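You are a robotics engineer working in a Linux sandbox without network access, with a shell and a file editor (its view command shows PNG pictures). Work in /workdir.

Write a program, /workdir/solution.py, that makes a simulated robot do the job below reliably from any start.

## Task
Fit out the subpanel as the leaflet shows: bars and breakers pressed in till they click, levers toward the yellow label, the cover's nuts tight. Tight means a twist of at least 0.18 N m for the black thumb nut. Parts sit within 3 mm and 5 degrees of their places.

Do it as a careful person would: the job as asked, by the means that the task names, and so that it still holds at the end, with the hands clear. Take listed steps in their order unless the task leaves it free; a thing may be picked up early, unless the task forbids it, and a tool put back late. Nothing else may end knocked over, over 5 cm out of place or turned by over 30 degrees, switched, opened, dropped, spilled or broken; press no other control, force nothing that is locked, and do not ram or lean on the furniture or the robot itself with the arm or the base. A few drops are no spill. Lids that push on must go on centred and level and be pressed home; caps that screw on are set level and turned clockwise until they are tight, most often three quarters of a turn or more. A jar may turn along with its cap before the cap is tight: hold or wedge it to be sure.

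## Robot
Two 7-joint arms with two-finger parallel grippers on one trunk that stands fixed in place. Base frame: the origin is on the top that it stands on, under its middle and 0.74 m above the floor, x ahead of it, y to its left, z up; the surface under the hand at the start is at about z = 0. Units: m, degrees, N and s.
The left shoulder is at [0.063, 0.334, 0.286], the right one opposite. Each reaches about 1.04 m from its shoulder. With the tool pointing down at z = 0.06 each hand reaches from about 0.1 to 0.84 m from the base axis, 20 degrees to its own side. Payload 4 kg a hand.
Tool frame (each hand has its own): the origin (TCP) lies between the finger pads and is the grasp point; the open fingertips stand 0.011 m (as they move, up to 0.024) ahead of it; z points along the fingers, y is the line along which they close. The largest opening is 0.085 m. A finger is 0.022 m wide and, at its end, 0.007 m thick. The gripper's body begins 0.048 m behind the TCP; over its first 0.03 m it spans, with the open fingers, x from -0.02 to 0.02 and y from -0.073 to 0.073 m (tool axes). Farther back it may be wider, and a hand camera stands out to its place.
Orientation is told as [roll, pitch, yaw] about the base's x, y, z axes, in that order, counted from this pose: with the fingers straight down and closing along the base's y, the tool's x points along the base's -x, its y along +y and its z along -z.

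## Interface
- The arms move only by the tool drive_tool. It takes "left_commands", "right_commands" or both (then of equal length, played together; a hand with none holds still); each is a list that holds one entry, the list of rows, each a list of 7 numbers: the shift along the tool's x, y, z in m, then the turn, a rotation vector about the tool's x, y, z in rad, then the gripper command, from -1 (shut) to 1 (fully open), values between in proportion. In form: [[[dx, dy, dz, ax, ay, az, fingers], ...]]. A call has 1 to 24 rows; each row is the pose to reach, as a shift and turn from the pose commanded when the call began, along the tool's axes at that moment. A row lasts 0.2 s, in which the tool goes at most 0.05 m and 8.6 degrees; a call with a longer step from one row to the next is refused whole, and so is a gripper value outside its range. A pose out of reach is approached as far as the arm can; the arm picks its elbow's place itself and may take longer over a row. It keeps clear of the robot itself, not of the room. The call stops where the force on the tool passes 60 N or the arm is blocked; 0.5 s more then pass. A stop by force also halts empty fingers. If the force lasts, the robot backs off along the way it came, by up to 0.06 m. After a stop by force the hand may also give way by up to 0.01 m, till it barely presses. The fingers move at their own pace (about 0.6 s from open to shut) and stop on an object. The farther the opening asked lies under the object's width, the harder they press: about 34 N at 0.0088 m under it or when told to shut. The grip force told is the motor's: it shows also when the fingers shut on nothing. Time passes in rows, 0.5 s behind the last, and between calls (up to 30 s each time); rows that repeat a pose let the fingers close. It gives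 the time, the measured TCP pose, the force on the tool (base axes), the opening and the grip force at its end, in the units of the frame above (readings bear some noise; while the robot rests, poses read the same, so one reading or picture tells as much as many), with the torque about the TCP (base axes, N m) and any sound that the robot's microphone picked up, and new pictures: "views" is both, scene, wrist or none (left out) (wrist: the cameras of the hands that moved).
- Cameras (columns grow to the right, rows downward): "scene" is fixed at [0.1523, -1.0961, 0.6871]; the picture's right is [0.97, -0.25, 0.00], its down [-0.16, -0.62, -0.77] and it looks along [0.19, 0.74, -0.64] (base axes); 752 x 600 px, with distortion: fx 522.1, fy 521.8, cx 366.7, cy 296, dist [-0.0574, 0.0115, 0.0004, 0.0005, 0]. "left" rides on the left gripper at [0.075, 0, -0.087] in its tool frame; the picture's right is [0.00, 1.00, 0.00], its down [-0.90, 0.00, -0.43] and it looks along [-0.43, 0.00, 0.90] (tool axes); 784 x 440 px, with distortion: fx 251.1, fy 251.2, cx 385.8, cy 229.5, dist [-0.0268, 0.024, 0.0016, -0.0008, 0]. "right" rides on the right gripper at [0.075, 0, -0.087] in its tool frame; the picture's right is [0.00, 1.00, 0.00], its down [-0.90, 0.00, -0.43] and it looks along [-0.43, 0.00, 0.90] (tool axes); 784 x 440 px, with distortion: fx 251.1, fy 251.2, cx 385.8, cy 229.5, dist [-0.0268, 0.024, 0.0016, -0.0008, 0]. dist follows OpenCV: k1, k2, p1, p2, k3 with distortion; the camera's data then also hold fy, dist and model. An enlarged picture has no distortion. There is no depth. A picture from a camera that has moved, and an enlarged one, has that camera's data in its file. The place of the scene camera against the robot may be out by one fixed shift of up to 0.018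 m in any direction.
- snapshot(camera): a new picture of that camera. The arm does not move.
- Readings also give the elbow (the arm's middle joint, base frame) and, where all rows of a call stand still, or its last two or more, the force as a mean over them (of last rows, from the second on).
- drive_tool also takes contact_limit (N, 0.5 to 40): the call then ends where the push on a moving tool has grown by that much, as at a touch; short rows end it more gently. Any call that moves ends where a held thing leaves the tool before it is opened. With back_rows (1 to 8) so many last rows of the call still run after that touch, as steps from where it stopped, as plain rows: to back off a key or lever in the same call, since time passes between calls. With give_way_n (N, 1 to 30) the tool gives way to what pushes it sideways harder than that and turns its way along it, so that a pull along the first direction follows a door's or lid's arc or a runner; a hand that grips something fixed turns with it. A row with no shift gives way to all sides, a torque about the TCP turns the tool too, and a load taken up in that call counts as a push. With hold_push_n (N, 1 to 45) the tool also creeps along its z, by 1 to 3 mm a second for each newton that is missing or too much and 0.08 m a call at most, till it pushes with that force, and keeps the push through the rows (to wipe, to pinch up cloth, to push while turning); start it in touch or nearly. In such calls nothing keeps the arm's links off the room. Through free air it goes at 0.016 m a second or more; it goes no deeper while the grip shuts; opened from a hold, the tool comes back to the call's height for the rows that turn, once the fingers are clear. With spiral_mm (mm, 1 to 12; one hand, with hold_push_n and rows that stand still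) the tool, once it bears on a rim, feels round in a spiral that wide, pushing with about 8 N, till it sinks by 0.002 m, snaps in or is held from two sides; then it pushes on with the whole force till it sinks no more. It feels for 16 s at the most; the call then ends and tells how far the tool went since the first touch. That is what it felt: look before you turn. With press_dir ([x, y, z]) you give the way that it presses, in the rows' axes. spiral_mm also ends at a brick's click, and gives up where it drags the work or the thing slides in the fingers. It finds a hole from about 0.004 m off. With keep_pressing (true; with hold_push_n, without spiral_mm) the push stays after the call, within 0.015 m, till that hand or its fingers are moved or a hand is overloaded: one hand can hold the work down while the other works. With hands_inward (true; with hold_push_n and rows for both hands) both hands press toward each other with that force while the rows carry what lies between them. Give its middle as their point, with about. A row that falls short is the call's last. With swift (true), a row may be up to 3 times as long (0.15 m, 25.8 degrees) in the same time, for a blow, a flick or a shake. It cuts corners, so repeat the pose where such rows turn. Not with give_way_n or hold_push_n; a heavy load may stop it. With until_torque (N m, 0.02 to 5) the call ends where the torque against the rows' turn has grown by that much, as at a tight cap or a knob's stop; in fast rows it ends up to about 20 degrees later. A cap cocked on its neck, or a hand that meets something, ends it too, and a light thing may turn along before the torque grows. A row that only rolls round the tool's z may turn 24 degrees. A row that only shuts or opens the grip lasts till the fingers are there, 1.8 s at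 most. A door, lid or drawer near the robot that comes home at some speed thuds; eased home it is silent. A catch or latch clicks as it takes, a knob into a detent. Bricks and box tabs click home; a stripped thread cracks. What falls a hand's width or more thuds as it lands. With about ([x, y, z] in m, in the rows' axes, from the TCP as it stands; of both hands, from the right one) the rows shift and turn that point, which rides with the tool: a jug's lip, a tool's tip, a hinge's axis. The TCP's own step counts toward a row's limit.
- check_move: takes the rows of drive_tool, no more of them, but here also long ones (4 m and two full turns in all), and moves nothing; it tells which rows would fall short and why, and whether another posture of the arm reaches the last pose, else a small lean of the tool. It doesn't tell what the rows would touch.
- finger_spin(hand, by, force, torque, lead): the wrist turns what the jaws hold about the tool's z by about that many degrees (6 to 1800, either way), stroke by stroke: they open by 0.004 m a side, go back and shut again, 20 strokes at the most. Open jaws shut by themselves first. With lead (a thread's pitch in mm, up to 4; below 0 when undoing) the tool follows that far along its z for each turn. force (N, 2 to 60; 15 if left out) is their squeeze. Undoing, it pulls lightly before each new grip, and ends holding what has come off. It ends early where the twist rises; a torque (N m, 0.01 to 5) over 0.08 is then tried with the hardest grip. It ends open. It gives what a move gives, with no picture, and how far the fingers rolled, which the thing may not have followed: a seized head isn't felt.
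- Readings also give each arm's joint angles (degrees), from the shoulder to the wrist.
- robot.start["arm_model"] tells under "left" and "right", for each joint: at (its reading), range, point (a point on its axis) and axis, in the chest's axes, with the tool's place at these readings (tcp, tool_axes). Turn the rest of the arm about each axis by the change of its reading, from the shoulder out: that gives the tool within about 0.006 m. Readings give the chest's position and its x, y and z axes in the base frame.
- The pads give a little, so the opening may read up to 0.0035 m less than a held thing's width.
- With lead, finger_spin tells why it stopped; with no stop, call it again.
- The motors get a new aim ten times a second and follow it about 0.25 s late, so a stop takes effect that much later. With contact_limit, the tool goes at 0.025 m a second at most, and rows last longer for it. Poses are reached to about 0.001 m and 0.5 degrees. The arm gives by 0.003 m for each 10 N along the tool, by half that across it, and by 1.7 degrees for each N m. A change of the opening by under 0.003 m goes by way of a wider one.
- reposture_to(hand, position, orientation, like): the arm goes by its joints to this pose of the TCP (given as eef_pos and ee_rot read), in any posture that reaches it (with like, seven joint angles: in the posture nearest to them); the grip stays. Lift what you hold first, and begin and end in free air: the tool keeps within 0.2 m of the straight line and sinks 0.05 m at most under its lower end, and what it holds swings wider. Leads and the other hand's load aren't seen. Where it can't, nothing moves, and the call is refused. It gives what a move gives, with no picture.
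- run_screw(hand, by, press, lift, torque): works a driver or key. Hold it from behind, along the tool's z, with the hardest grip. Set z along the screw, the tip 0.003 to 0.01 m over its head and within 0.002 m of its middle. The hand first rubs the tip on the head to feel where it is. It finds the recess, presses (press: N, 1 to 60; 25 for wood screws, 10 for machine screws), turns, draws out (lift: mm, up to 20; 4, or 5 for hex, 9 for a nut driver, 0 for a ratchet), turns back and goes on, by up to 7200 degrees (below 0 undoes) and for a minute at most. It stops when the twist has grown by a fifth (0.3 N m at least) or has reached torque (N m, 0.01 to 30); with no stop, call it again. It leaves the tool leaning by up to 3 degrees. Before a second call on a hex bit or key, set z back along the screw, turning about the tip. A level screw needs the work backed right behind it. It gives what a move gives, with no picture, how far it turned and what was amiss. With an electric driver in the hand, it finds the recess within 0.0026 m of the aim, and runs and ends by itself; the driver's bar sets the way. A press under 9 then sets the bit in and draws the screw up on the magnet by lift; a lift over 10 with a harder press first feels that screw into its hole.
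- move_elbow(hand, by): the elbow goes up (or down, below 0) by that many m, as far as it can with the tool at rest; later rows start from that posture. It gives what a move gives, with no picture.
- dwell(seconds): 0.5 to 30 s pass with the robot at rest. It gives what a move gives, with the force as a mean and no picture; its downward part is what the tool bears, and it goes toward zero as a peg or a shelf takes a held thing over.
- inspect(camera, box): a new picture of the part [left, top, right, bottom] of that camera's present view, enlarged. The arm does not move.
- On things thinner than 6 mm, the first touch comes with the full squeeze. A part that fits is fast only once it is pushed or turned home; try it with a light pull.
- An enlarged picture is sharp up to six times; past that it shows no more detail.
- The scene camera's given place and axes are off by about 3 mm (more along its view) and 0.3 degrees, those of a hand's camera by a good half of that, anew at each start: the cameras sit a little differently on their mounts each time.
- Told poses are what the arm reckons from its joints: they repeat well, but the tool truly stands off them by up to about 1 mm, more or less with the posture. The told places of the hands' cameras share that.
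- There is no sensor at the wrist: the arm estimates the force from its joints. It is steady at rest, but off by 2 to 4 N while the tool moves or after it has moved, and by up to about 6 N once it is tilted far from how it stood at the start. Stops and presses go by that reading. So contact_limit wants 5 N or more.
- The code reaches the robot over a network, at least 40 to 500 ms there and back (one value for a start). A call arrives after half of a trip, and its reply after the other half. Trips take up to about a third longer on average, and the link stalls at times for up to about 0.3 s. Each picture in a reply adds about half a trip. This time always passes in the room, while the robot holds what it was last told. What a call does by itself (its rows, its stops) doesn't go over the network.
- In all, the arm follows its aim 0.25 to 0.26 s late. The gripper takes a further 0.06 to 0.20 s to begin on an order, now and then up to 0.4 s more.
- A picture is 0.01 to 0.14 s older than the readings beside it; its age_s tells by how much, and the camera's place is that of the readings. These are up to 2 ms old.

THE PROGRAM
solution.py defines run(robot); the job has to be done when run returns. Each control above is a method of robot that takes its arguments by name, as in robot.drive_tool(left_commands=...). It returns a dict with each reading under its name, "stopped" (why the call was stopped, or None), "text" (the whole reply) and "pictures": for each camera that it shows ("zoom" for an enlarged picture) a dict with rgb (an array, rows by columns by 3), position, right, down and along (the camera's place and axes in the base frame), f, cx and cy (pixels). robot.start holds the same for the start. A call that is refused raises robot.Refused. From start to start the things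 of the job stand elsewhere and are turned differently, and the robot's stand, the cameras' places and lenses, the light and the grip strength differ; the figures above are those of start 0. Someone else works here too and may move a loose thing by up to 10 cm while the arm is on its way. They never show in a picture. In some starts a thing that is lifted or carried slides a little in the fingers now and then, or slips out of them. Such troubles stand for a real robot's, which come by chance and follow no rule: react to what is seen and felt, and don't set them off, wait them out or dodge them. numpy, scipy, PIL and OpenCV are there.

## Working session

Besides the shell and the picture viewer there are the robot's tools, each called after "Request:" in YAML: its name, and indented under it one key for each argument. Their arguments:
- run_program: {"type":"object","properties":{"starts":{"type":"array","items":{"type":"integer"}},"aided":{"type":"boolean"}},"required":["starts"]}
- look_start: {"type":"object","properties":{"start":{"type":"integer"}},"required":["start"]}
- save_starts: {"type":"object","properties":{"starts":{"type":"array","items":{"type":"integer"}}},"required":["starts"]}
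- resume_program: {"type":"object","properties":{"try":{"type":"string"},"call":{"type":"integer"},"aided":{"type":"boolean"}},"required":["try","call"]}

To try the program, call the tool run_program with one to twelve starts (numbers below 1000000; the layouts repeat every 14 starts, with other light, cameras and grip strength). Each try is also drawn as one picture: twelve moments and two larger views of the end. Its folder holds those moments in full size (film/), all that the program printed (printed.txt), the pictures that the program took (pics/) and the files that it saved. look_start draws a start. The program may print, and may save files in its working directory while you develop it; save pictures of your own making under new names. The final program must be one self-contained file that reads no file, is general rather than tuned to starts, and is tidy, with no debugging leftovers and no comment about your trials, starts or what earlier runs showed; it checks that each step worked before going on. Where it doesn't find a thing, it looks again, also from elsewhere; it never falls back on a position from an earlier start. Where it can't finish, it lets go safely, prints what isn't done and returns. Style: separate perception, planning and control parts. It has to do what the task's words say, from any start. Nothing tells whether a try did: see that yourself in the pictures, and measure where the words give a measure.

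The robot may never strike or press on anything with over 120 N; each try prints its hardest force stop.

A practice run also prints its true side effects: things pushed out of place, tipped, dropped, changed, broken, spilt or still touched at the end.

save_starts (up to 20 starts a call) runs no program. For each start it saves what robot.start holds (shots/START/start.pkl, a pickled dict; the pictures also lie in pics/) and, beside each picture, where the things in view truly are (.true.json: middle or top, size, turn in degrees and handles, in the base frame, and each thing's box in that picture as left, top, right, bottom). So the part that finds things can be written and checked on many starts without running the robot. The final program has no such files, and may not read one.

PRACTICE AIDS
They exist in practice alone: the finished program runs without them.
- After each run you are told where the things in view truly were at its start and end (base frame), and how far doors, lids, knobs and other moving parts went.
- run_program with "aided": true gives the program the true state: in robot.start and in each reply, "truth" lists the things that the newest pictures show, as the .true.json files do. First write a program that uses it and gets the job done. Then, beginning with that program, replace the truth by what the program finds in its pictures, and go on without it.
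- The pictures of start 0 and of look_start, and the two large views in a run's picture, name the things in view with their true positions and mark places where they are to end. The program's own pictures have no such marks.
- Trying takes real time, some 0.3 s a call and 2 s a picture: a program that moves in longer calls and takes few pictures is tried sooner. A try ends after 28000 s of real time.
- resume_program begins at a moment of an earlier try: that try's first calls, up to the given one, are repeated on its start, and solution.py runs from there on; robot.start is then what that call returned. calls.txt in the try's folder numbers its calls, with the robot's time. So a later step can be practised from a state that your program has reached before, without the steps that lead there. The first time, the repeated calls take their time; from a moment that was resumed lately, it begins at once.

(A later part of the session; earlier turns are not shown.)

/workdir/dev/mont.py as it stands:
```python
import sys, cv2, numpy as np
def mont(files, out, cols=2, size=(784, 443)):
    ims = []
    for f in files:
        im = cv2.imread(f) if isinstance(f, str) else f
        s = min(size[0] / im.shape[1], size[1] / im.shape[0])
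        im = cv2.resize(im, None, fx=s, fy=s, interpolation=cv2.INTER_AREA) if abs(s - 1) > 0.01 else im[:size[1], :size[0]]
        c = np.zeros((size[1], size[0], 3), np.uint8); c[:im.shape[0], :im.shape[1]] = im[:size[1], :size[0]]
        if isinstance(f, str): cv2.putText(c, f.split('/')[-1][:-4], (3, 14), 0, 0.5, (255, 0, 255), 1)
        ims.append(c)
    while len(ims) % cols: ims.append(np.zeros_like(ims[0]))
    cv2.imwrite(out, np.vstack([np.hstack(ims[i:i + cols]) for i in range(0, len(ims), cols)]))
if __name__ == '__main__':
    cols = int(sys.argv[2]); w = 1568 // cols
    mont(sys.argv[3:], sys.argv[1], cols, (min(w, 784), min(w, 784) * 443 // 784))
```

```bash
cd /workdir; cat src/00_head.py src/17_kinds.py src/35_track.py src/40_kin.py
```

```text
"""Fit out the subpanel: bars, breakers, grommets, cover and thumb nuts, in the leaflet's order.

The file has five parts: geometry and the models of the things, perception, planning, control, and the job itself.
Poses are 4 x 4 matrices in the base frame, lengths are in metres (the models' tables are in millimetres).
"""
import collections
import contextlib
import functools
import itertools
import math
import re

import cv2
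import numpy as np
from scipy.spatial.distance import cdist
from scipy.spatial.transform import Rotation

MM = 0.001
UP = np.array([0.0, 0.0, 1.0])
TOOL_DOWN = np.diag([-1.0, 1.0, -1.0])


class Trouble(Exception):
    """A step did not work out."""


# ======================================================================================================================
# Geometry
# ======================================================================================================================

def frame(position=(0, 0, 0), axes=None):
    pose = np.eye(4)
    pose[:3, 3] = position
    if axes is not None:
        pose[:3, :3] = axes
    return pose


def shift(x=0.0, y=0.0, z=0.0):
    return frame((x, y, z))


def rotation(vector):
    return cv2.Rodrigues(np.asarray(vector, float))[0]


def rotation_vector(axes):
    return Rotation.from_matrix(axes).as_rotvec()


def turn(axis, degrees):
    return frame(axes=rotation(np.eye(3)['xyz'.index(axis)] * math.radians(degrees)))


def standing(x, y, z, yaw):
    return shift(x, y, z) @ turn('z', yaw)


def inverse(pose):
    axes = pose[:3, :3].T
    return frame(-axes @ pose[:3, 3], axes)


def carry(pose, points):
    return np.asarray(points) @ pose[:3, :3].T + pose[:3, 3]


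def nudged(pose, twist, pivot):
    """The pose moved by (x, y, z) and turned by a rotation vector, both in the pivot's frame."""
    return pivot @ frame(twist[:3], rotation(twist[3:])) @ inverse(pivot) @ pose


def pointing_down(x, y, z, yaw):
    return standing(x, y, z, yaw) @ frame(axes=TOOL_DOWN)


def yaw_of(pose):
    return math.degrees(math.atan2(pose[1, 0], pose[0, 0]))


def tilt_of(pose):
    return math.degrees(math.acos(np.clip(pose[2, 2], -1, 1)))


def distance(a, b):
    return float(np.linalg.norm(a[:3, 3] - b[:3, 3]))


def angle_between(a, b):
    return math.degrees(np.linalg.norm(rotation_vector(a[:3, :3].T @ b[:3, :3])))


def unit(vectors):
    return vectors / np.maximum(np.linalg.norm(vectors, axis=-1, keepdims=True), 1e-12)


def blend(a, b, share):
    spin = rotation_vector(a[:3, :3].T @ b[:3, :3])
    return frame(a[:3, 3] + share * (b[:3, 3] - a[:3, 3]), a[:3, :3] @ rotation(share * spin))



# A grip closes along the thing's y, turned by `facing`, on faces `width` apart; the fingertips pass `centre` by `bite`.
Grip = collections.namedtuple('Grip', 'centre facing width bite')
ALONG_X, ALONG_Y, ALONG_Z = turn('z', 90), np.eye(4), turn('x', 90)


class Kind:
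    """What is known of a sort of part beforehand. Lengths are given in millimetres.

    `mark` is the colour that gives it away and `patches` are where that shows. `grips` serve for fitting it and
    `spare_grips` for moving it about. `tumbles` are the turns from upright in which it can lie, in groups: the later
    the group, the more trips it can take to right it. `turns` are those in which it fits its seat. It begins to engage
    `lead_in` over its seat, and is lowered that far `aside` of its neighbour.
    """

    def __init__(self, name, shape, mark, patches, grips, spare_grips=(), tumbles=(), turns=(0, 180), clicks=False,
                 lead_in=0, aside=0, thread=0):
        self.name, self.shape, self.mark, self.turns, self.clicks = name, shape, mark, turns, clicks
        self.patches, self.lead_in, self.aside, self.thread = np.array(patches) * MM, lead_in * MM, aside * MM, thread * MM
        self.grips, self.spare_grips = ([Grip(np.array(c) * MM, facing, w * MM, b * MM) for c, facing, w, b in group]
                                        for group in (grips, spare_grips))
        self.rest_groups = [[self.resting(turn(*tumble)) for tumble in group] for group in ([('x', 0)], *tumbles)]
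        self.rests = sum(self.rest_groups, [])

    def resting(self, pose):
        middle = carry(pose, self.shape.middle)
        return shift(-middle[0], -middle[1], -carry(pose, self.shape.points)[:, 2].min()) @ pose

    def rest_of(self, pose):
        """The rest that is most like the way a part so posed lies."""
        return max(self.rests, key=lambda rest: rest[2, :3] @ pose[2, :3] + 2 * rest[2, 2] * pose[2, 2] - rest[2, 2] ** 2)

    def better_rests(self, rest):
        return sum(itertools.takewhile(lambda group: not any(other is rest for other in group), self.rest_groups), [])

    def nearest_alike(self, pose, earlier):
        """Of the poses in which the part looks the same as in this one, the nearest to an earlier pose."""
        alike = (pose @ turn('z', degrees) for degrees in (range(360) if self.thread else self.turns))
        return min(alike, key=lambda other: angle_between(other, earlier))


def breaker_kind(colour, poles=1):
    across = 24.5 + (poles - 1) * SLOT_PITCH
    return Kind(f'{colour} breaker', breaker_shape(colour, poles), colour, [(0, -3, 50)], [((0, 0, 48), ALONG_Y, 49.8, 7)],
                [((0, 0, 42), ALONG_X, across, 10), ((0, 0, 22), ALONG_X, across, 8), ((0, 0, 22), ALONG_Y, 75, 8)],
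                [[('y', 90), ('y', -90), ('x', 90), ('x', -90)]], turns=(0,), clicks=True, lead_in=9, aside=1.5)


def bar_kind(name, patches, *materials):
    return Kind(name, bar_shape(*materials), materials[0], [(x, 0, 14) for x in patches], [((0, 0, 19), ALONG_Y, 8.4, 2.5)],
                [*(((x, 0, 9), ALONG_Y, 14, 4) for x in (0, -30, 30)), *(((x, 0, 12), ALONG_Z, 24, 3) for x in (-30, 30))],
                [[('y', 90), ('y', -90)], [('x', 90)]], clicks=True, lead_in=5)


RED, YELLOW, BLUE, DOUBLE = breaker_kind('red'), breaker_kind('yellow'), breaker_kind('blue'), breaker_kind('green', 2)
GROUND_BAR = bar_kind('green bar', (-50, 0, 50), 'green', 'copper', 'steel')
NEUTRAL_BAR = bar_kind('white bar', (0,), 'pale', 'pale', 'shade', 'shade')
GROMMET = Kind('grommet', grommet_shape(), 'black', [(0, 0, 15)], [((0, 0, 22), ALONG_X, 15, 6.5)], [((0, 0, 17), ALONG_Y, 40, 6)],
               [[('y', 90), ('x', 90), ('x', -90)], [('x', 180)]], lead_in=31)
NUT = Kind('thumb nut', nut_shape(), 'black', [(0, 0, 14)], [((0, 0, 14), turn('z', yaw), 26, 3) for yaw in range(0, 180, 15)], (),
           [[('y', 51)], [('y', 90)], [('y', 180)]], turns=range(0, 360, 30), lead_in=13, thread=6)
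COVER = Kind('cover', cover_shape(), 'plate', [(0, 0, 3)], [((0, y, 12), ALONG_Y, 11, 6) for y in (-61, 61)], lead_in=24)
THREAD_PITCH, TABLE_LEVEL, TABLE_WIDTH = 1 * MM, -0.5 * MM, 1.245

# The leaflet's steps: each part with its seat in the housing's frame (millimetres).
ROW = (RED, YELLOW, BLUE, RED, BLUE, YELLOW)
STEPS = [(GROUND_BAR, (0, -66.1, 32)), (NEUTRAL_BAR, (0, 66.1, 32)), (DOUBLE, (-3 * SLOT_PITCH, 0, 30)),
         *((kind, ((i - 1.5) * SLOT_PITCH, 0, 30)) for i, kind in enumerate(ROW)),
         (GROMMET, (-153.1, 0, 41)), (GROMMET, (153.1, 0, 41)), (COVER, (0, 0, 71.8)),
         *((NUT, (x, y, 75)) for x, y in STUDS)]


class Thing:
    """Something on the table, where it was last seen."""

    def __init__(self, shape, pose, kind=None, score=0.0):
        self.shape, self.pose, self.kind, self.score = shape, pose, kind, score

    @property
    def middle(self):
        return carry(self.pose, self.shape.middle)

    @property
    def corners(self):
        return carry(self.pose, self.shape.corners)

    @property
    def level(self):
        return carry(self.pose, self.shape.points)[:, 2].min()


class Table:
    """All that has been seen. Until the leaflet is found, a slope across the whole table stands in for it."""

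    def __init__(self):
        self.housing, self.parts, self.span, self.room = None, [], (-0.9, 0.9), np.empty((0, 3))
        self.mast = Thing(MAST_FOOT, np.eye(4))
        self.leaflet = Thing(Shape([box('white', 2000, (0, 328), (-2, 0))], 50), leaflet_pose(0.48, 0, -90))

    def holds(self, point):
        return 0.02 < point[0] < 0.64 and self.span[0] < point[1] < self.span[1]

    def things(self, without=()):
        return [t for t in (self.housing, self.leaflet, self.mast, *self.parts) if t is not None and t not in without]

    def bodies(self, without=()):
        return [(t.shape, t.pose) for t in self.things(without)]


# ======================================================================================================================
# Perception: following things closely
# ======================================================================================================================

def calibrate(pictures, housing, others):
    """Fit the housing and the camera's place on its hand together, from pictures taken with the hand turned about.

    Each picture alone shows the housing off by the camera's own error, which turns with the hand: that gives a first guess.
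    """
    pictures[0].fix[:] = 0
    fits = [settle_on([picture], housing.shape, [housing.pose], others, reach=14, turn_reach=3) for picture in pictures]
    equations = np.vstack([fit.score ** 2 * np.c_[np.eye(3, 2), -picture.told[:3, :3], fit.pose[:3, 3] - TABLE_LEVEL * UP]
                           for fit, picture in zip(fits, pictures)] + [0.1 * np.eye(3, 6, 2)])
    x, y, *pictures[0].fix[:3] = np.linalg.lstsq(equations[:, :5], equations[:, 5], rcond=None)[0]
    guess = standing(x, y, TABLE_LEVEL, yaw_of(max(fits, key=lambda fit: fit.score).pose))
    return refine(pictures, housing.shape, guess, spreads(5, 5, 0.01, 0.01, 0.01, 3), others,
                  reaches=(3, 2, 1, 0.7, 0.6), camera_spread=spreads(2, 2, 3, 0.3, 0.3, 0.3))


def refit_housing(picture, housing, others, point):
    """The housing as it stands now, most exact at the given point."""
    def from_guess(pose):
        return refine([picture], housing.shape, pose, spreads(2, 2, 0.7, 0.1, 0.1, 0.7), others, frame(point))

    fit = from_guess(housing.pose)
    if fit.score < 0.7:
        wide = from_guess(vote([picture], housing.shape, housing.pose, twists(x=(12, 1.5), y=(12, 1.5), rz=(4, 0.5)), others).pose)
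        fit = wide if wide.score > fit.score + 0.12 else fit
    return fit


def refit_resting(pictures, part, others):
    """A loose part from close by. Where it is not clear how it lies, the other ways are tried too."""
    kind, picture = part.kind, pictures[-1]
    found = seen_again(picture, part, others)
    if len(pictures) > 1:
        return judged(picture, kind, refine(pictures, kind.shape, found.pose, spreads(3, 3, 3, 0.1, 0.1, 3), others), others)
    rivals = []
    if found.score < 0.85:
        rivals.append(judged(picture, kind, settle_on([picture], kind.shape, [found.pose], others, reach=28), others))
    if kind is not COVER and (found.score < 0.6 or kind is NUT):
        rivals.append(part_on_ray(picture, kind, picture.project(carry(found.pose, kind.patches.mean(0))), kind.rests, others))
    return max([found, *rivals], key=lambda thing: thing.score + 0.04 * (thing is found))


def refit_held(picture, shape, taken, latest, others):
    """A part's pose in the tool's frame, given how it was taken and how it was last seen.

    It can slide between the pads, though hardly upward, and turn about the line along which they close.
    Of two fits that are about as good, the one that needs the smaller slide is believed.
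    """
    tool = picture.tool

    def merit(fit):
        slide = inverse(tool) @ fit.pose @ inverse(taken)
        size = math.hypot(np.linalg.norm(slide[[0, 2], 3]) / MM, math.degrees(rotation_vector(slide[:3, :3])[1]) / 2)
        return fit.score - 0.012 * size - 0.03 * max(0, -slide[2, 3] / MM - 1)

    kept = [refine([picture], shape, tool @ hold, spreads(0.7, 0.7, 0.4, 0.5, 0.8, 0.8), others, tool) for hold in (taken, latest)]
    guesses = [vote([picture], shape, tool @ shift(z=sunk * MM) @ taken, twists(x=(7, 0.5), ry=(12, 1)), others, tool)
               for sunk in np.arange(0, 15, 2.5)]
    slid = [refine([picture], shape, guess.pose, spreads(1, 0.7, 1, 0.5, 2, 1), others, tool, (1.5, 1, 0.7, 0.6)) for guess in guesses]
    fit = max(kept + slid, key=lambda fit: merit(fit) + 0.03 * any(fit is other for other in kept))
    return Fit(inverse(tool) @ fit.pose, fit.score)

# ======================================================================================================================
# Planning: the arms' kinematics
# ======================================================================================================================

class Chain:
    """One arm's joints, from the model that the robot tells at its start. Angles are in radians."""

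    WRIST_TO_TCP = 0.31
    MARGINS = np.radians([6, 6, 6, 0, 6, 6, 6])

    def __init__(self, start, side):
        model = start['arm_model'][side]
        chest = frame(start['chest position'], np.array(start['chest axes']).T)
        self.zero = np.radians(model['at'])
        self.low, self.high = np.radians(model['range']).T + np.array([self.MARGINS, -self.MARGINS])
        self.low[3], self.high[3] = self.low[3] + math.radians(8), self.high[3] - math.radians(1)
        self.points, self.axes = carry(chest, model['point']), unit(np.array(model['axis']) @ chest[:3, :3].T)
        self.tool = chest @ frame(model['tcp'], Rotation.from_matrix(np.array(model['tool_axes']).T).as_matrix())
        self.cross = np.array([np.cross(np.eye(3), axis) for axis in self.axes])
        self.foot = self.points[0, :2]

    def forward(self, joints):
        """The tool's pose, and a point on each joint's axis with that axis."""
        change = (joints - self.zero)[:, None, None]
        turns = np.eye(3) + np.sin(change) * self.cross + (1 - np.cos(change)) * (self.cross @ self.cross)
        axes, offset = np.eye(3), np.zeros(3)
        points, directions = np.empty((7, 3)), np.empty((7, 3))
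        for i in range(7):
            points[i], directions[i] = axes @ self.points[i] + offset, axes @ self.axes[i]
            axes = axes @ turns[i]
            offset = points[i] - axes @ self.points[i]
        return frame(offset, axes) @ self.tool, points, directions

    def swing(self, joints):
        """The first joint's angle that points the arm at where its wrist is in this posture."""
        x, y = self.forward(joints)[1][5, :2] - self.foot
        return math.atan2(y, x) * np.sign(self.axes[0, 2])

    def solve(self, pose, near=None, leeway=0.0):
        """Joint angles for a tool pose with the elbow straight up, or None. A leeway (m) loosens the joints' limits."""
        wrist = pose[:3, 3] - self.WRIST_TO_TCP * pose[:3, 2] - self.points[1]
        if not 0.22 - leeway < np.linalg.norm(wrist) < 0.75 + leeway:
            return None
        if near is None:
            joints = np.radians([0.0, 25, 0, 90, 0, 65, 0])
            joints[0] = math.atan2(wrist[1], wrist[0]) * np.sign(self.axes[0, 2])
            tool, _, directions = self.forward(joints)
            spin = tool[:3, :3].T @ pose[:3, :3]
            joints[6] = math.atan2(spin[1, 0] - spin[0, 1], spin[0, 0] + spin[1, 1]) * np.sign(directions[6] @ tool[:3, 2])
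        else:
            joints = near.copy()
        free = [0, 1, 3, 4, 5, 6]
        for _ in range(25):
            tool, points, directions = self.forward(joints)
            error = np.r_[pose[:3, 3] - tool[:3, 3], 0.3 * cv2.Rodrigues(pose[:3, :3] @ tool[:3, :3].T)[0][:, 0]]
            if np.abs(error).max() < 0.3 * MM:
                if near is None:
                    joints = (joints + np.pi) % (2 * np.pi) - np.pi
                return joints if (np.minimum(joints - self.low, self.high - joints) > -2 * leeway).all() else None
            slopes = np.vstack([np.cross(directions, tool[:3, 3] - points).T, 0.3 * directions.T])[:, free]
            step = slopes.T @ np.linalg.solve(slopes @ slopes.T + 1e-4 * np.eye(6), error)
            joints[free] += step / max(1, np.abs(step).max() / 0.5)
        return None

    def links(self, joints):
        """Balls that cover the column, upper arm, forearm and wrist: their centres, radii, and which link each is of."""
        tool, points, _ = self.forward(joints)
        corners = [np.r_[self.foot, 0.02], points[1], points[3], points[5], tool[:3, 3] - 0.15 * tool[:3, 2]]
        centres = np.vstack([np.linspace(a, b, 12) for a, b in itertools.pairwise(corners)])
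        return centres, np.repeat([0.047, 0.055, 0.048, 0.043], 12), np.repeat(range(4), 12)
```

```bash
cd /workdir; cat dev/x12.py dev/rec.py dev/mock.py dev/build.py dev/ed.py
```

```text
def jl(arm): return '%s F%s T%s w%.1f g%.0f' % (fmt(arm.pose), arm.reading('force'), arm.reading('ft_torque'), arm.width/MM, arm.reading('finger_force'))
def nut_truth(arm, at):
    r = arm.link.call('snapshot', camera=arm.side)
    ts = [t for t in r.get('truth', []) if 'nut' in t['name'] and np.linalg.norm(np.array(t['centre'][:2]) - at[:2]) < 0.02]
    return [(t['centre'], t['yaw']) for t in ts]
def torques(arm, n=4):
    out = []
    for _ in range(n):
        arm.link.call('dwell', seconds=0.5); out.append(arm.reading('ft_torque')[2])
    return np.array(out)
def tighten(self, seat):
    housing = self.table.housing
    self.rise()
    s = self.planner.strokes(seat); arm = s.arm
    self.prepare(arm); self.go(arm, s.joints)
    pose = housing.pose @ seat
    p = arm.look(carry(pose, NUT.shape.corners), 0.03)
    g = vote([p], NUT.shape, pose @ shift(z=3 * MM), twists(x=(5, 1), y=(5, 1), z=(6, 3)), self.table.bodies())
    f = refine([p], NUT.shape, g.pose, spreads(2, 2, 4, .1, .1, .1), self.table.bodies()); log('nut', fmt(f.pose), f.score)
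    centre = f.pose[:3, 3].copy(); hold = s.hold
    def at(deg): return standing(*centre, yaw_of(pose) + s.first - deg) @ inverse(hold.pose)
    def arc(step, deg=s.arc): return [at(d) for d in np.linspace(0, deg, 1 + math.ceil(deg / step))]
    arm.opening = 0.038
    arm.settle(raised(at(0), 0.038)); arm.move(at(0), step=5*MM, rest=1, contact_limit=8); log(jl(arm), nut_truth(arm, centre))
    def stroke(poses, squeeze):
        openings = [arm.opening] + [squeeze] * len(poses); arm.opening = squeeze; poses = [poses[0], *poses]
        arm.command('drive_tool', poses[-1], views='none', **arm.rows(poses, openings))
    def back():
        arm.opening = 0.034; arm.follow([arm.aim, *arc(23)[::-1]])
    for k in range(10):
        stroke(arc(23), 0.020); d = (arm.pose @ hold.pose)[:3, 3] - centre
        log(k, jl(arm), (d / MM).round(1), nut_truth(arm, centre) if k % 3 == 0 else '')
        centre[:2] += 0.5 * d[:2]; centre[2] -= 0.5 * MM
        back()
    for k in range(4):
        arm.set_fingers(0.034); log('open', jl(arm), torques(arm))
        arm.set_fingers(0.0); log('shut', jl(arm), torques(arm))
        for d in range(15, 181, 15):
            arm.follow([at(d - 7.5), at(d), at(d)]); log(k, d, jl(arm), torques(arm, 3), nut_truth(arm, centre))
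        arm.set_fingers(0.034); log('open', jl(arm), torques(arm), nut_truth(arm, centre))
        centre[2] = max(0.075, centre[2] - 0.5 * MM)
        back()
    arm.follow(arc(23, 90))
    for t in (0.2, 0.25, 0.3, 0.35, 0.4, 0.5):
        r = arm.link.call('finger_spin', hand=arm.side, by=60, force=15, torque=t, lead=1); arm.aim = arm.pose
        log('spin', t, r.get('stopped'), r.get('fingers rolled'), r.get('strokes'), jl(arm), nut_truth(arm, centre))
        arm.opening = 0.036; arm.follow([blend(arm.aim, at(90), u / 12) for u in range(1, 13)])
    self.rise()
Fitter.tighten = tighten
def run(robot):
    f = Fitter(robot)
    f.survey()
    f.steps = [STEPS[11], STEPS[12]]
    f.do_step(); f.do_step()


import pickle, time
_n = [0]
_calls = [0]
_link = [None]
def fmt(P):
    return '[%.1f %.1f %.1f | %s]' % (*(P[:3, 3] * 1000), ' '.join('%.1f' % v for v in Rotation.from_matrix(P[:3, :3]).as_euler('xyz', degrees=True)))
def log(*a):
    print('%4.0f c%d' % (_link[0].readings['time_s'] if _link[0] else 0, _calls[0]), *a, flush=True)
_pic0 = Arm.picture
def _picture(self, corner, size):
    p = _pic0(self, corner, size)
    _n[0] += 1
    p.number = _n[0]
    with open('p%03d.pkl' % _n[0], 'wb') as f:
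        pickle.dump(dict(jpg=cv2.imencode('.webp', p.rgb[..., ::-1], [cv2.IMWRITE_WEBP_QUALITY, 96])[1], position=p.told[:3, 3], right=p.told[:3, 0], down=p.told[:3, 1], along=p.told[:3, 2], f=p.focal[0], cx=p.centre[0], cy=p.centre[1], fix=p.fix.copy(), tool=p.tool, width=self.width, side=self.side, time=self.link.readings['time_s'], state=_state()), f)
    return p
Arm.picture = _picture
_fitter = [None]
KINDS = dict(RED=RED, YELLOW=YELLOW, BLUE=BLUE, DOUBLE=DOUBLE, GROUND_BAR=GROUND_BAR, NEUTRAL_BAR=NEUTRAL_BAR, GROMMET=GROMMET, NUT=NUT, COVER=COVER)
def _kn(k): return [n for n, v in KINDS.items() if v is k][0]
def _state():
    f = _fitter[0]; t = f.table
    return dict(housing=t.housing and t.housing.pose.copy(), leaflet=t.leaflet.pose.copy(), parts=[(_kn(p.kind), p.pose.copy()) for p in t.parts], done=len(STEPS) - len(f.steps),
                held=f.held and (_kn(f.held.kind), f.held.pose.copy()), hold=f.hold and tuple(f.hold), span=t.span, label=f.label_known, placed=f.placed,
                fix=[(a.camera_fix.copy(), a.calibrated) for a in f.arms], arm=f.arm.side)
_init0 = Fitter.__init__
def _init(self, robot):
    _init0(self, robot); _fitter[0] = self; _link[0] = self.link
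Fitter.__init__ = _init
_call0 = Link.call
def _call(self, control, **a):
    try:
        r = _call0(self, control, **a)
    finally:
        _calls[0] += 1
    if r.get('stopped') or r.get('heard'):
        s = a.get('hand') or ('left' if 'left_commands' in a else 'right')
        log('    ', control, a.get('contact_limit', ''), 'stopped:', str(r.get('stopped'))[:70], '| heard:', r.get('heard'), '| F', r.get(s + '_force'), 'z %.1f' % (r[s + '_eef_pos'][2] / MM), 'w %.1f' % (r[s + '_gripper_width'] / MM), r.get('fingers rolled', ''))
    return r
Link.call = _call
def _wrap(owner, name, say):
    f0 = globals()[name] if owner is None else getattr(owner, name)
    def f(*a, **k):
        t0 = time.process_time()
        r = f0(*a, **k)
        s = say(r, *a, **k)
        if s: log(s, '(%.1fs)' % (time.process_time() - t0) if time.process_time() - t0 > 1 else '')
        return r
    if owner is None: globals()[name] = f
    else: setattr(owner, name, f)
_wrap(None, 'find_housing', lambda r, *a: 'housing %s %.2f' % (fmt(r.pose), r.score))
_wrap(None, 'find_leaflet', lambda r, *a: 'leaflet %s %.2f' % (fmt(r.pose), r.score))
_wrap(None, 'find_parts', lambda r, pics, *a: 'find p%d ' % pics[-1].number + ''.join('\n        %s %s %.2f' % (t.kind.name, fmt(t.pose), t.score) for t in r))
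_wrap(None, 'calibrate', lambda r, pics, *a: 'calib p%d %s %.2f fix %s %s' % (pics[-1].number, fmt(r.pose), r.score, (pics[0].fix[:3] / MM).round(1), np.degrees(pics[0].fix[3:]).round(2)))
_wrap(None, 'label_evidence', lambda r, *a: 'label %.2f' % r)
_wrap(None, 'refit_housing', lambda r, p, h, *a: '   housing p%d %s %.2f' % (p.number, fmt(inverse(h.pose) @ r.pose), r.score))
_wrap(None, 'refit_resting', lambda r, ps, part, *a: '   resting p%d %s d %s %.2f' % (ps[-1].number, fmt(r.pose), fmt(inverse(part.pose) @ r.pose), r.score))
_wrap(None, 'refit_held', lambda r, p, shape, taken, hold, *a: '   held p%d %s %.2f' % (p.number, fmt(r.pose @ inverse(taken)), r.score))
_wrap(Planner, 'transfer', lambda t, self, kind, seat: '== %s %s' % (kind.name, t and (t.arm.side, fmt(t.part.pose), 'seat' if t.place is None else 'relay ' + fmt(t.place), 'hold %.0f cost %.0f' % (t.hold.cost, t.cost))))
_wrap(Fitter, 'press', lambda r, self, seat: '   press %s at %s' % (r, fmt(inverse(self.table.housing.pose @ seat) @ self.arm.pose @ self.hold.pose)))
_wrap(Fitter, 'pick', lambda r, self, part, hold: '   picked w %.1f (%.1f) off %s' % (self.arm.width / MM, hold.width / MM, fmt(self.hold.pose @ inverse(hold.pose))))
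_wrap(Fitter, 'seen_in_seat', lambda r, self, *a: '   in seat p%d %s' % (_n[0], fmt(r)))
_wrap(Planner, 'strokes', lambda s, self, *a: 'strokes %s' % (s and (s.arm.side, s.hold.lean, s.first, s.arc, round(s.cost)),))
_wrap(Arm, 'stroke', lambda r, self, poses, sq, *a: '   stroke %s %d %s F%s T%s w%.1f g%.0f' % (r, len(poses), fmt(self.pose), self.reading('force'), self.reading('ft_torque'), self.width / MM, self.reading('finger_force')))
_adv0 = Fitter.advance
def _advance(self, *a):
    with open('state%04d.pkl' % _calls[0], 'wb') as f: pickle.dump(dict(_state(), room=self.table.room, n=_n[0], start={k: v for k, v in self.link.robot.start.items() if k != 'pictures'}), f)
    return _adv0(self, *a)
Fitter.advance = _advance
import sys; sys.path.insert(0, '/workdir/dev')
from lib import *
LEAF = {0:(0.672,-0.202,-86),1:(0.681,0.111,-90),2:(0.674,0.192,-86),3:(0.59,0.168,-89),4:(0.639,-0.199,-92),5:(0.628,0.198,-88),6:(0.689,0.152,-91),7:(0.659,0.124,-82),8:(0.682,0.103,-92),9:(0.681,0.172,-92),10:(0.666,-0.181,-92),11:(0.673,0.124,-86),12:(0.675,0.117,-90),13:(0.649,0.04,-88)}
SPAN = {0:(-0.87,0.38),10:(-0.87,0.38),4:(-0.81,0.44),3:(-0.41,0.84),5:(-0.41,0.84),13:(-0.56,0.68)}
class Refused(Exception): pass
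class Mock:
    Refused = Refused
    def __init__(self, i, seed=0, trouble=0.0):
        self.rng = np.random.default_rng(seed); self.trouble = trouble
        self.start = start(i); self.t = 0; self.n = 0; self.pics = 0; self.heard = None; self.issues = []
        self.housing, self.parts = true_things(i)
        if i == 5: self.parts.append(Thing(GROMMET.shape, standing(0.093, 0.249, 0, 30), GROMMET))
        if i == 10 and sum(p.kind is NUT for p in self.parts) < 2: self.parts.append(Thing(NUT.shape, standing(0.155, 0.088, 0, 0), NUT))
        x, y, yaw = LEAF[i]; p = leaflet_pose(0, 0, yaw); m = carry(p, LEAFLET.middle)
        self.leaflet = Thing(LEAFLET, leaflet_pose(x - m[0], y - m[1], yaw)); self.span = SPAN.get(i, (-0.46, 0.78))
        self.label = Thing(Shape([box('yellow', 100, (-97.4, -97.1), (33, 61))]), self.housing.pose)
        cover = [p for p in self.parts if p.kind is COVER][0]
        self.tray = Thing(Shape([box('board', 330, 250, (-4, -0.2))]), cover.pose.copy())
        self.chain = {s: Chain(self.start, s) for s in ('left', 'right')}
        self.q = {s: np.radians(self.start[s + '_joint angles']) for s in self.chain}
        self.tool = {s: self.chain[s].forward(self.q[s])[0] for s in self.chain}
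        self.w = {s: FULL_OPENING for s in self.chain}; self.held = {s: None for s in self.chain}
        self.err = {s: self.rng.normal(size=6) * spreads(1.8, 1.8, 2.5, .2, .2, .2) for s in self.chain}
        self.seated = []; self.done = {}
    def note(self, s):
        if s not in self.issues: self.issues.append(s); print('   !! t=%.0f' % self.t, s)
    def reply(self, stopped=None, **extra):
        r = dict(stopped=stopped, time_s=self.t, text='', **extra); self.n += 1
        if self.heard: r['heard'] = self.heard; self.heard = None
        for s, T in self.tool.items():
            r.update({s + '_eef_pos': T[:3, 3].round(4).tolist(), s + '_ee_rot': Rotation.from_matrix(T[:3, :3] @ TOOL_DOWN).as_euler('xyz', degrees=True).round(1).tolist(),
                      s + '_gripper_width': self.w[s], s + '_joint angles': np.degrees(self.q[s]).tolist(), s + '_force': [0, 0, 0], s + '_ft_torque': [0, 0, 0], s + '_finger_force': 0})
        return r
    def things(self): return [self.housing, self.leaflet, self.tray, Thing(MAST_FOOT, np.eye(4)), *self.parts]
    def seat_of(self, part):
        for k, o in STEPS:
            d = inverse(self.housing.pose @ frame(np.array(o) * MM)) @ part.pose
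            if k is part.kind and np.linalg.norm(d[:2, 3]) < 1.2 * MM and tilt_of(d) < 3 and min(yaw_gap(yaw_of(d), t) for t in k.turns) < (16 if k is NUT else 1.5): return d
    def touch(self, s):
        pts = hand_points(self.tool[s], self.w[s]); h = self.held[s]
        def hit(pts, skip, depth):
            if pts[:, 2].min() < -depth: return 'table'
            for t in self.things():
                if t in skip or np.linalg.norm(t.middle - self.tool[s][:3, 3]) > t.shape.radius + 0.25: continue
                loc = carry(inverse(t.pose), pts); loc = loc[(np.abs(loc - t.shape.middle) < t.shape.size / 2).all(1)]
                if len(loc) and t.shape.gap(loc).min() < -depth: return t.kind.name if t.kind else 'housing' if t is self.housing else 'leaflet/tray'
        r = hit(pts, [h[0]] if h else [], 0.8 * MM)
        if r: return 'hand on ' + r
        if h:
            d = self.seat_of(h[0])
            if d is not None:
                if d[2, 3] < h[0].kind.thread + 1 * MM and h[0].kind.clicks and h[0] not in self.seated: self.heard = 'snap'; self.seated.append(h[0])
                return 'seat' if d[2, 3] < h[0].kind.thread else None
            r = hit(carry(h[0].pose, h[0].shape.points), [h[0]], 0.3 * MM)
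            return r and 'part on ' + r
    def put(self, s, T):
        self.tool[s] = T
        if self.held[s]: self.held[s][0].pose = T @ self.held[s][1]
    def drop(self, s):
        part = self.held[s][0]; self.held[s] = None
        if self.seat_of(part) is not None and self.seat_of(part)[2, 3] < 8 * MM: self.done[part] = self.t; return
        low = part.level
        if low > 0.008 or min(abs(tilt_of(part.pose) - tilt_of(r)) for r in part.kind.rests) > 8:
            self.note('dropped %s from %.3f' % (part.kind.name, low))
            for k in range(500):
                part.pose = standing(*(part.middle[:2] * (k == 0) + (k > 0) * self.tool[s][:2, 3] + self.rng.normal(size=2) * (0.02 + k * 0.0005)), 0, self.rng.uniform(0, 360)) @ (part.kind.rests[self.rng.integers(len(part.kind.rests))] if part.kind.lead_in != 5 * MM else part.kind.rests[self.rng.choice([0, 3, 3])])
                pts = carry(part.pose, part.shape.points)
                if 0.18 < part.middle[0] < 0.5 and all(t is part or t.shape.gap(carry(inverse(t.pose), pts)).min() > 0.01 for t in self.things()): break
            print('      lies at', fmt(part.pose))
    def fingers(self, s, w):
        if self.held[s]:
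            if w > self.w[s] + 1 * MM: self.drop(s)
            else: return
        if w < self.w[s]:
            T = self.tool[s]
            for p in self.parts:
                g = np.stack(np.meshgrid(np.arange(-11, 11.1, 2), np.arange(-43, 43, 0.25), np.arange(-12, 0.1, 2), indexing='ij'), -1).reshape(-1, 3) * MM
                if np.linalg.norm(p.middle - T[:3, 3]) > 0.1: continue
                g = g[np.abs(g[:, 1]) < self.w[s] / 2] + [0, 0, fingertip(min(self.w[s], 0.05)) - 0.7 * MM]
                y = g[p.shape.gap(carry(inverse(p.pose) @ T, g)) < 0, 1]
                if len(y) and y.max() - y.min() > w:
                    hold = shift(y=-(y.max() + y.min()) / 2) @ inverse(T) @ p.pose
                    self.held[s] = (p, inverse(T) @ p.pose if p in self.done else hold); self.w[s] = y.max() - y.min(); self.put(s, T); return
        self.w[s] = w
    def drive_tool(self, views, left_commands=None, right_commands=None, contact_limit=None, until_torque=None):
        s = 'left' if left_commands else 'right'; rows = (left_commands or right_commands)[0]; assert 1 <= len(rows) <= 24
        T0 = self.tool[s]; self.t += 0.8
        for r in rows:
            self.fingers(s, (r[6] + 1) / 2 * FULL_OPENING)
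            T = T0 @ frame(r[:3], rotation(r[3:6])); A = self.tool[s]; D = inverse(A) @ T
            roll = distance(A, T) < 1e-5 and tilt_of(D) < 0.01
            if distance(A, T) > 0.05 or angle_between(A, T) > (24 if roll else 8.6): raise Refused('step too long %s' % fmt(D))
            self.t += max(0.2, distance(A, T) / 0.025 if contact_limit else 0)
            if until_torque and self.held[s]:
                nut = self.held[s][0]; d = self.seat_of(nut); deg = -yaw_of(T @ inverse(A))
                off = np.linalg.norm((T @ self.held[s][1] - nut.pose)[:2, 3])
                if d is None or off > 0.0015: self.note('stroke off centre %.1f' % (off / MM))
                if d is not None and d[2, 3] < 0 and deg > 1: return self.reply('the torque grew')
                nut.pose = shift(z=-deg / 360 * MM) @ nut.pose @ turn('z', -deg); self.tool[s] = T; self.held[s] = nut, inverse(T) @ nut.pose
            else:
              for u in np.linspace(0, 1, 2 + int(distance(A, T) / (0.0005 if contact_limit and distance(A, T) < 0.002 else 0.003)))[1:]:
                B = self.tool[s]; self.put(s, blend(A, T, u)); c = self.touch(s) if self.tool[s][2, 3] <= B[2, 3] + 1e-5 and distance(A, T) > 1e-5 else None
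                if c:
                    if c not in ('seat', 'part on table') or not contact_limit: self.note('%s (limit %s)' % (c, contact_limit))
                    self.put(s, B); return self.reply('force')
            q = self.chain[s].solve(T, self.q[s], 0.02)
            if q is None: self.note('no ik in drive')
            else: self.q[s] = q
        return self.reply()
    def reposture_to(self, hand, position, orientation, like):
        a, b = self.q[hand], np.radians(like); self.t += travel([a, b]); slip = self.held[hand] and self.rng.random() < self.trouble and self.held[hand][0].kind is not COVER
        if self.held[hand] and self.rng.random() < self.trouble:
            p, h = self.held[hand]; tw = self.rng.normal(size=6) * spreads(2, 0, 2, 0, 3, 0); self.held[hand] = p, frame(tw[:3], rotation(tw[3:])) @ h; self.note('slid %s' % fmt(frame(tw[:3], rotation(tw[3:]))))
        for u in np.linspace(0, 1, 8):
            self.q[hand] = a + u * (b - a); self.put(hand, self.chain[hand].forward(self.q[hand])[0])
            c = self.touch(hand)
            if c: self.note('reposture: ' + c)
            if slip and u > 0.1: self.drop(hand); self.w[hand] = 0; return self.reply('it left the tool')
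        if not self.held[hand] and self.tool[hand][2, 3] < 0.2 and self.rng.random() < self.trouble:
            p = min(self.parts, key=lambda p: np.linalg.norm(p.middle - self.tool[hand][:3, 3]))
            old = p.pose
            for k in range(30 if p not in self.done and p.kind is not COVER else 0):
                p.pose = shift(*self.rng.uniform(-0.07, 0.07, 2)) @ old @ turn('z', self.rng.uniform(-40, 40) * (tilt_of(old) < 5)); pts = carry(p.pose, p.shape.points)
                if p.middle[0] > 0.14 and all(t is p or t.shape.gap(carry(inverse(t.pose), pts)).min() > 0.012 for t in self.things()): self.note('moved %s to %s' % (p.kind.name, fmt(p.pose))); break
                p.pose = old
        return self.reply()
    def inspect(self, camera, box):
        self.pics += 1; self.t += 0.15
        z = 784 / (box[2] - box[0]); f = 251.1 * z; c = (np.array([385.8, 229.5]) - box[:2]) * z
        told = self.tool[camera] @ CAMERA_ON_TOOL; cam = nudged(told, self.err[camera], told)
        u, v = np.meshgrid(np.arange(784), np.arange(440)); rays = unit(np.stack([(u - c[0]) / f, (v - c[1]) / f, 1 + 0 * u], -1).reshape(-1, 3)) @ cam[:3, :3].T
        bodies = [(t.shape, t.pose) for t in self.things() + [self.label]] + [(gripper_shape(round(self.w[camera] / MM), camera=False), self.tool[camera])]
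        eye = cam[:3, 3]
        def mat(r): return np.concatenate([cast(bodies, eye, r[k:k + 20000])[1] for k in range(0, len(r), 20000)])
        R = rays.reshape(440, 784, 3); m = mat(R[1::3, 1::3].reshape(-1, 3)).reshape(147, 261).astype(np.uint8)
        edge = cv2.morphologyEx(m, cv2.MORPH_GRADIENT, np.ones((3, 3), np.uint8)) > 0
        up = lambda a: np.pad(a.repeat(3, 0).repeat(3, 1), ((0, 0), (0, 1)), 'edge')[:440]
        m, edge = up(m), up(edge); m[edge] = mat(R[edge])
        im = PALETTE[m.ravel()]; g = eye + rays * (eye[2] / np.maximum(-rays[:, 2], 1e-3))[:, None]
        im[(m.ravel() == TABLE) & ((g[:, 1] < self.span[0]) | (g[:, 1] > self.span[1]) | (g[:, 0] > 0.75))] = (90, 70, 55)
        im = cv2.GaussianBlur(im.reshape(440, 784, 3), (0, 0), 0.8) + self.rng.normal(size=(440, 784, 1)) * 2
        self.last = np.clip(im, 0, 255).astype(np.uint8)
        return self.reply(pictures={'zoom': dict(rgb=self.last, position=told[:3, 3], right=told[:3, 0], down=told[:3, 1], along=told[:3, 2], f=f, cx=c[0], cy=c[1])})
if __name__ == '__main__':
    import os
    if os.environ.get('REC'):
        import lib; d = '/workdir/runs/mock' + os.environ['REC']; os.makedirs(d, exist_ok=True); os.chdir(d); exec(open('/workdir/dev/rec.py').read(), lib.__dict__)
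    if os.environ.get('N'):
        _s0 = Fitter.do_step
        def _s(self):
            if len(STEPS) - len(self.steps) >= int(os.environ['N']): raise Trouble('enough')
            _s0(self)
        Fitter.do_step = _s
    _tr = Planner.transfer
    def tr(self, kind, seat):
        t0 = time.time(); t = _tr(self, kind, seat)
        print('  %4.0f' % m.t, kind.name, t and (t.arm.side, 'seat' if t.place is None else 'relay ' + fmt(t.place), 'hold %.0f cost %.0f' % (t.hold.cost, t.cost)), '%.1fs' % (time.time() - t0), flush=True)
        return t
    Planner.transfer = tr
    for a in sys.argv[2:]:
        t0 = time.time(); print('layout', a, flush=True); m = Mock(int(a) % 14, int(a), float(sys.argv[1])); run(m)
        print('== layout', a, 'done', len(m.done), 'sim %.0f calls %d pics %d real %.0f' % (m.t, m.n, m.pics, time.time() - t0), m.issues, flush=True)
import sys, glob
def source(extra=()):
    return ''.join(open(f).read() for f in sorted(glob.glob('/workdir/src/*.py')) + ['/workdir/dev/%s.py' % e for e in extra])
if __name__ == '__main__':
    open('/workdir/solution.py', 'w').write(source(sys.argv[1:]))
    compile(source(sys.argv[1:]), 'solution.py', 'exec')
def sub(f, a, b, n=1):
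    s=open(f).read(); assert s.count(a)>=1, (f,a); open(f,'w').write(s.replace(a,b) if n==0 else s.replace(a,b,n))
def between(f, a, b, new):
    s=open(f).read(); i=s.index(a); k=s.index(b,i) if b else len(s); open(f,'w').write(s[:i]+new+s[k:])
S='/workdir/src/'
HEAD,SHAPE,MODELS,KINDS,FIT,FIND,TRACK,KIN,PLAN,ARM,JOB=[S+n+'.py' for n in '00_head 10_shape 15_models 17_kinds 20_fit 30_find 35_track 40_kin 45_plan 60_arm 70_job'.split()]
MOCK,REC='/workdir/dev/mock.py','/workdir/dev/rec.py'
```

```bash
cd /workdir; ls runs | tail -20; grep -n -B12 -A6 "refused" runs/024_start58/printed.txt | head -120
```

```text
019_start3
020_start4
021_start4
022_start49
023_start44
023_start46
023_start48
023_start54
023_start55
024_start56
024_start58
024_start59
024_start60
024_start62
024_start63
024_start68
025_start56
025_start59
mocka
mockb
254-1293 c599 find p111  
255-1301 c603 find p112  
256-1308 c607 find p113  
257-1320 c611 find p114  
258-1329 c615 find p115  
259-1340 c620 find p116  
260-1355 c627 find p117  
261-1362 c630 find p118  
262-1362 c630 == thumb nut ('right', '[522.1 26.6 5.4 | 0.0 51.0 -120.0]', 'relay [518.0 19.5 0.0 | 0.0 0.0 -120.0]', 'hold 3 cost 43') (4.2s)
263-1372 c633    resting p119 [522.3 26.6 5.2 | -0.0 51.0 -119.2] d [0.1 0.2 -0.2 | -0.6 0.0 0.5] 0.94 
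264-1379 c636    resting p120 [522.5 26.5 4.5 | -1.2 51.0 -122.3] d [0.5 0.2 -0.5 | 1.2 0.0 -1.0] 0.97 
265-1390 c642    picked w 27.3 (26.0) off [-0.3 0.0 -0.2 | 0.0 0.0 0.0] 
266:thumb nut: reposture_to was refused: it found no way there; nothing moved
267:thumb nut: reposture_to was refused: it found no way there; nothing moved
268:thumb nut: reposture_to was refused: it found no way there; nothing moved
269:thumb nut: reposture_to was refused: it found no way there; nothing moved
270:thumb nut: reposture_to was refused: it found no way there; nothing moved
271:thumb nut: reposture_to was refused: it found no way there; nothing moved
272:thumb nut: reposture_to was refused: it found no way there; nothing moved
273:thumb nut: reposture_to was refused: it found no way there; nothing moved
274-Stopped, as the thumb nut could not be fitted. Not done: thumb nut, thumb nut.
275-1414 c655      drive_tool 6 stopped: stopped in row 5 (right hand): the force on the tool changed by as muc | heard: None | F [-2.5, 1.4, 2.2] z 29.7 w 27.3 
```

```bash
cd /workdir; grep -n -B12 -A3 "refused" runs/024_start62/printed.txt | head -80; cat dev/lib.py; ls runs/024_start58 | head -30
```

```text
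407-1764 c895      drive_tool 16 stopped: stopped in row 9 (right hand): the force on the tool changed by as muc | heard: None | F [1.5, -3.0, 1.0] z 131.5 w 25.5 
408-1764 c895    press False at [0.2 1.0 20.8 | 0.7 -0.1 0.1] 
409-1771 c900      drive_tool 8 stopped: stopped in row 6 (right hand): the force on the tool changed by as muc | heard: None | F [2.7, -3.0, 1.1] z 131.3 w 25.5 
410-1774 c901      drive_tool 16 stopped: stopped in row 10 (right hand): the force on the tool changed by as mu | heard: None | F [2.2, -4.0, 0.9] z 131.4 w 25.5 
411-1774 c901    press False at [-0.8 -0.0 20.7 | 0.6 -0.1 -0.3] 
412-1781 c906      drive_tool 8 stopped: stopped in row 6 (right hand): the force on the tool changed by as muc | heard: None | F [2.7, -2.2, 0.4] z 131.4 w 25.5 
413-1783 c907      drive_tool 16 stopped: stopped in row 9 (right hand): the force on the tool changed by as muc | heard: None | F [2.5, -2.1, 1.5] z 131.4 w 25.5 
414-1783 c907    press False at [-0.7 -0.2 20.7 | 0.6 0.1 0.0] 
415-1791 c912      drive_tool 8 stopped: stopped in row 6 (right hand): the force on the tool changed by as muc | heard: None | F [1.6, -1.2, 1.3] z 131.5 w 25.5 
416-1793 c913      drive_tool 16 stopped: stopped in row 9 (right hand): the force on the tool changed by as muc | heard: None | F [1.3, -2.2, 2.1] z 131.6 w 25.5 
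417-1793 c913    press False at [-0.1 -1.1 20.9 | 0.8 -0.0 0.1] 
418-thumb nut: it does not go into its seat
419:thumb nut: reposture_to was refused: it found no way there; nothing moved
420:thumb nut: reposture_to was refused: it found no way there; nothing moved
421:thumb nut: reposture_to was refused: it found no way there; nothing moved
422-Stopped, as the thumb nut could not be fitted. Not done: thumb nut, thumb nut.
423-1801 c920      drive_tool 6 stopped: stopped in row 7 (right hand): the force on the tool changed by as muc | heard: None | F [0.8, -0.6, 2.0] z 131.5 w 25.5 
import sys, pickle, glob, json, time
sys.path.insert(0, '/workdir/dev')
from build import source
from mont import mont
exec(compile(source(), 'solution', 'exec'))
def loadp(f, fix=None):
    d = pickle.load(open(f, 'rb'))
    d['rgb'] = cv2.imdecode(d['jpg'], 1)[..., ::-1].copy()
    p = Picture(d, d['fix'] if fix is None else fix, d['tool'], d['width'])
    p.tool = d['tool']; p.side = d['side']; p.width = d['width']; p.name = f
    return p
def rundir(key): return sorted(glob.glob('/workdir/runs/*%s' % key))[-1] if not key[0].isdigit() else sorted(glob.glob('/workdir/runs/%s*' % key))[-1]
def P(key, n, fix=None): return loadp('%s/p%03d.pkl' % (rundir(key), n), fix)
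def draw(pic, bodies=(), gamma=1.0, hand=False):
    im = (255 * (pic.rgb[..., ::-1] / 255.) ** gamma).astype(np.uint8).copy()
    for i, (shape, pose) in enumerate(bodies):
        o = Outline(pic, shape, pose, [b for j, b in enumerate(bodies) if j != i])
        for p in o.pixels: cv2.circle(im, tuple(np.round(p * 8).astype(int)), 8, (0, 255, 0), -1, cv2.LINE_AA, 3)
    if hand:
        u, v = np.meshgrid(np.arange(0, 784, 2), np.arange(0, im.shape[0], 2))
        m = np.isfinite(cast(pic.hand, pic.eye, pic.rays(np.stack([u, v], -1).reshape(-1, 2)))[0]).reshape(u.shape).astype(np.uint8)
        for c in cv2.findContours(m, cv2.RETR_LIST, cv2.CHAIN_APPROX_NONE)[0]: cv2.polylines(im, [c * 2], True, (255, 0, 255))
    cv2.putText(im, pic.name.split('/')[-1][:-4], (3, 14), 0, 0.5, (255, 0, 255), 1)
    return im
def fmt(P):
    return '[%.1f %.1f %.1f | %s]' % (*(P[:3, 3] * 1000), ' '.join('%.2f' % v for v in Rotation.from_matrix(P[:3, :3]).as_euler('xyz', degrees=True)))
def truth(i):
    seen = {}
    for c in ['scene', 'left', 'right']:
        for t in json.load(open(f'/workdir/shots/{i % 14}/pics/000_{c}.true.json'))['things']:
            if 'size' in t: seen[(t['name'], tuple(t['centre']))] = t
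    return list(seen.values())
def start(i): return pickle.load(open(f'/workdir/shots/{i % 14}/start.pkl', 'rb'))
def down(x, y, z, yaw): return standing(x, y, z, yaw) @ frame(axes=TOOL_DOWN)
def survey_pics(i, n=6): return [P(('014' if i < 7 else '015') + '_start%d' % (28 + i), k) for k in range(1, n + 1)]
NAMES = {'green double breaker': DOUBLE, 'red breaker': RED, 'yellow breaker': YELLOW, 'blue breaker': BLUE, 'white neutral bar': NEUTRAL_BAR,
         'green ground bar': GROUND_BAR, 'cable grommet': GROMMET, 'black thumb nut': NUT, 'subpanel cover': COVER}
EXTRA = {10: [('black thumb nut', (0.155, 0.088, 0.011), 174)]}
def true_things(i):
    parts, housing = [], None
    for t in truth(i):
        x, y, z = t['centre']
        if t['name'] == 'subpanel housing': housing = Thing(HOUSING, standing(x, y, 0, t['yaw']))
        if t['name'] in NAMES:
            k = NAMES[t['name']]
            pose = standing(x, y, 0.004 if z - t['size'][2] / 2 > 0.0025 else 0, t['yaw'])
            if t.get('tilt', 0) > 30: pose = standing(x, y, 0.004 if t['tilt'] < 60 else 0, t['yaw'] - 90 if t['tilt'] > 60 else 19) @ k.rests[1 if t['tilt'] < 60 else 2]
            th = Thing(k.shape, pose, k); th.tilt = t.get('tilt', 0)
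            if not any(distance(th.pose, o.pose) < 0.002 and o.kind is k for o in parts): parts.append(th)
    return housing, parts
calls.txt
film
film.png
p001.pkl
p002.pkl
p003.pkl
p004.pkl
p005.pkl
p006.pkl
p007.pkl
p008.pkl
p009.pkl
p010.pkl
p011.pkl
p012.pkl
p013.pkl
p014.pkl
p015.pkl
p016.pkl
p017.pkl
p018.pkl
p019.pkl
p020.pkl
p021.pkl
p022.pkl
p023.pkl
p024.pkl
p025.pkl
p026.pkl
p027.pkl
```

```bash
cd /workdir; tail -22 runs/024_start58/calls.txt | cut -c1-330; echo; tail -14 runs/024_start62/calls.txt | cut -c1-330; grep -l "was refused" runs/*/printed.txt
```

```text
629 1362.4 s drive_tool
630 1362.5 s inspect
631 1371.1 s reposture_to
632 1372.1 s drive_tool
633 1372.2 s inspect
634 1373.7 s drive_tool
635 1379.2 s drive_tool
636 1379.3 s inspect
637 1380.6 s drive_tool
638 1381.7 s drive_tool
639 1382.7 s drive_tool
640 1386.0 s drive_tool
641 1387.2 s drive_tool
642 1390.2 s drive_tool
643 1401.1 s drive_tool
644 1406.6 s drive_tool
645 1412.1 s drive_tool
646 1413.8 s drive_tool
647 1415.1 s drive_tool
648 1417.9 s drive_tool
649 1422.3 s reposture_to
650 1426.7 s reposture_to

908 1784.7 s drive_tool
909 1785.9 s drive_tool
910 1787.4 s drive_tool
911 1788.7 s drive_tool
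912 1790.7 s drive_tool
913 1793.4 s drive_tool
914 1794.6 s drive_tool
915 1795.7 s drive_tool
916 1801.2 s drive_tool
917 1802.6 s drive_tool
918 1804.2 s drive_tool
919 1807.3 s reposture_to
920 1810.3 s reposture_to
921 1813.3 s reposture_to
runs/024_start58/printed.txt
runs/024_start62/printed.txt
```

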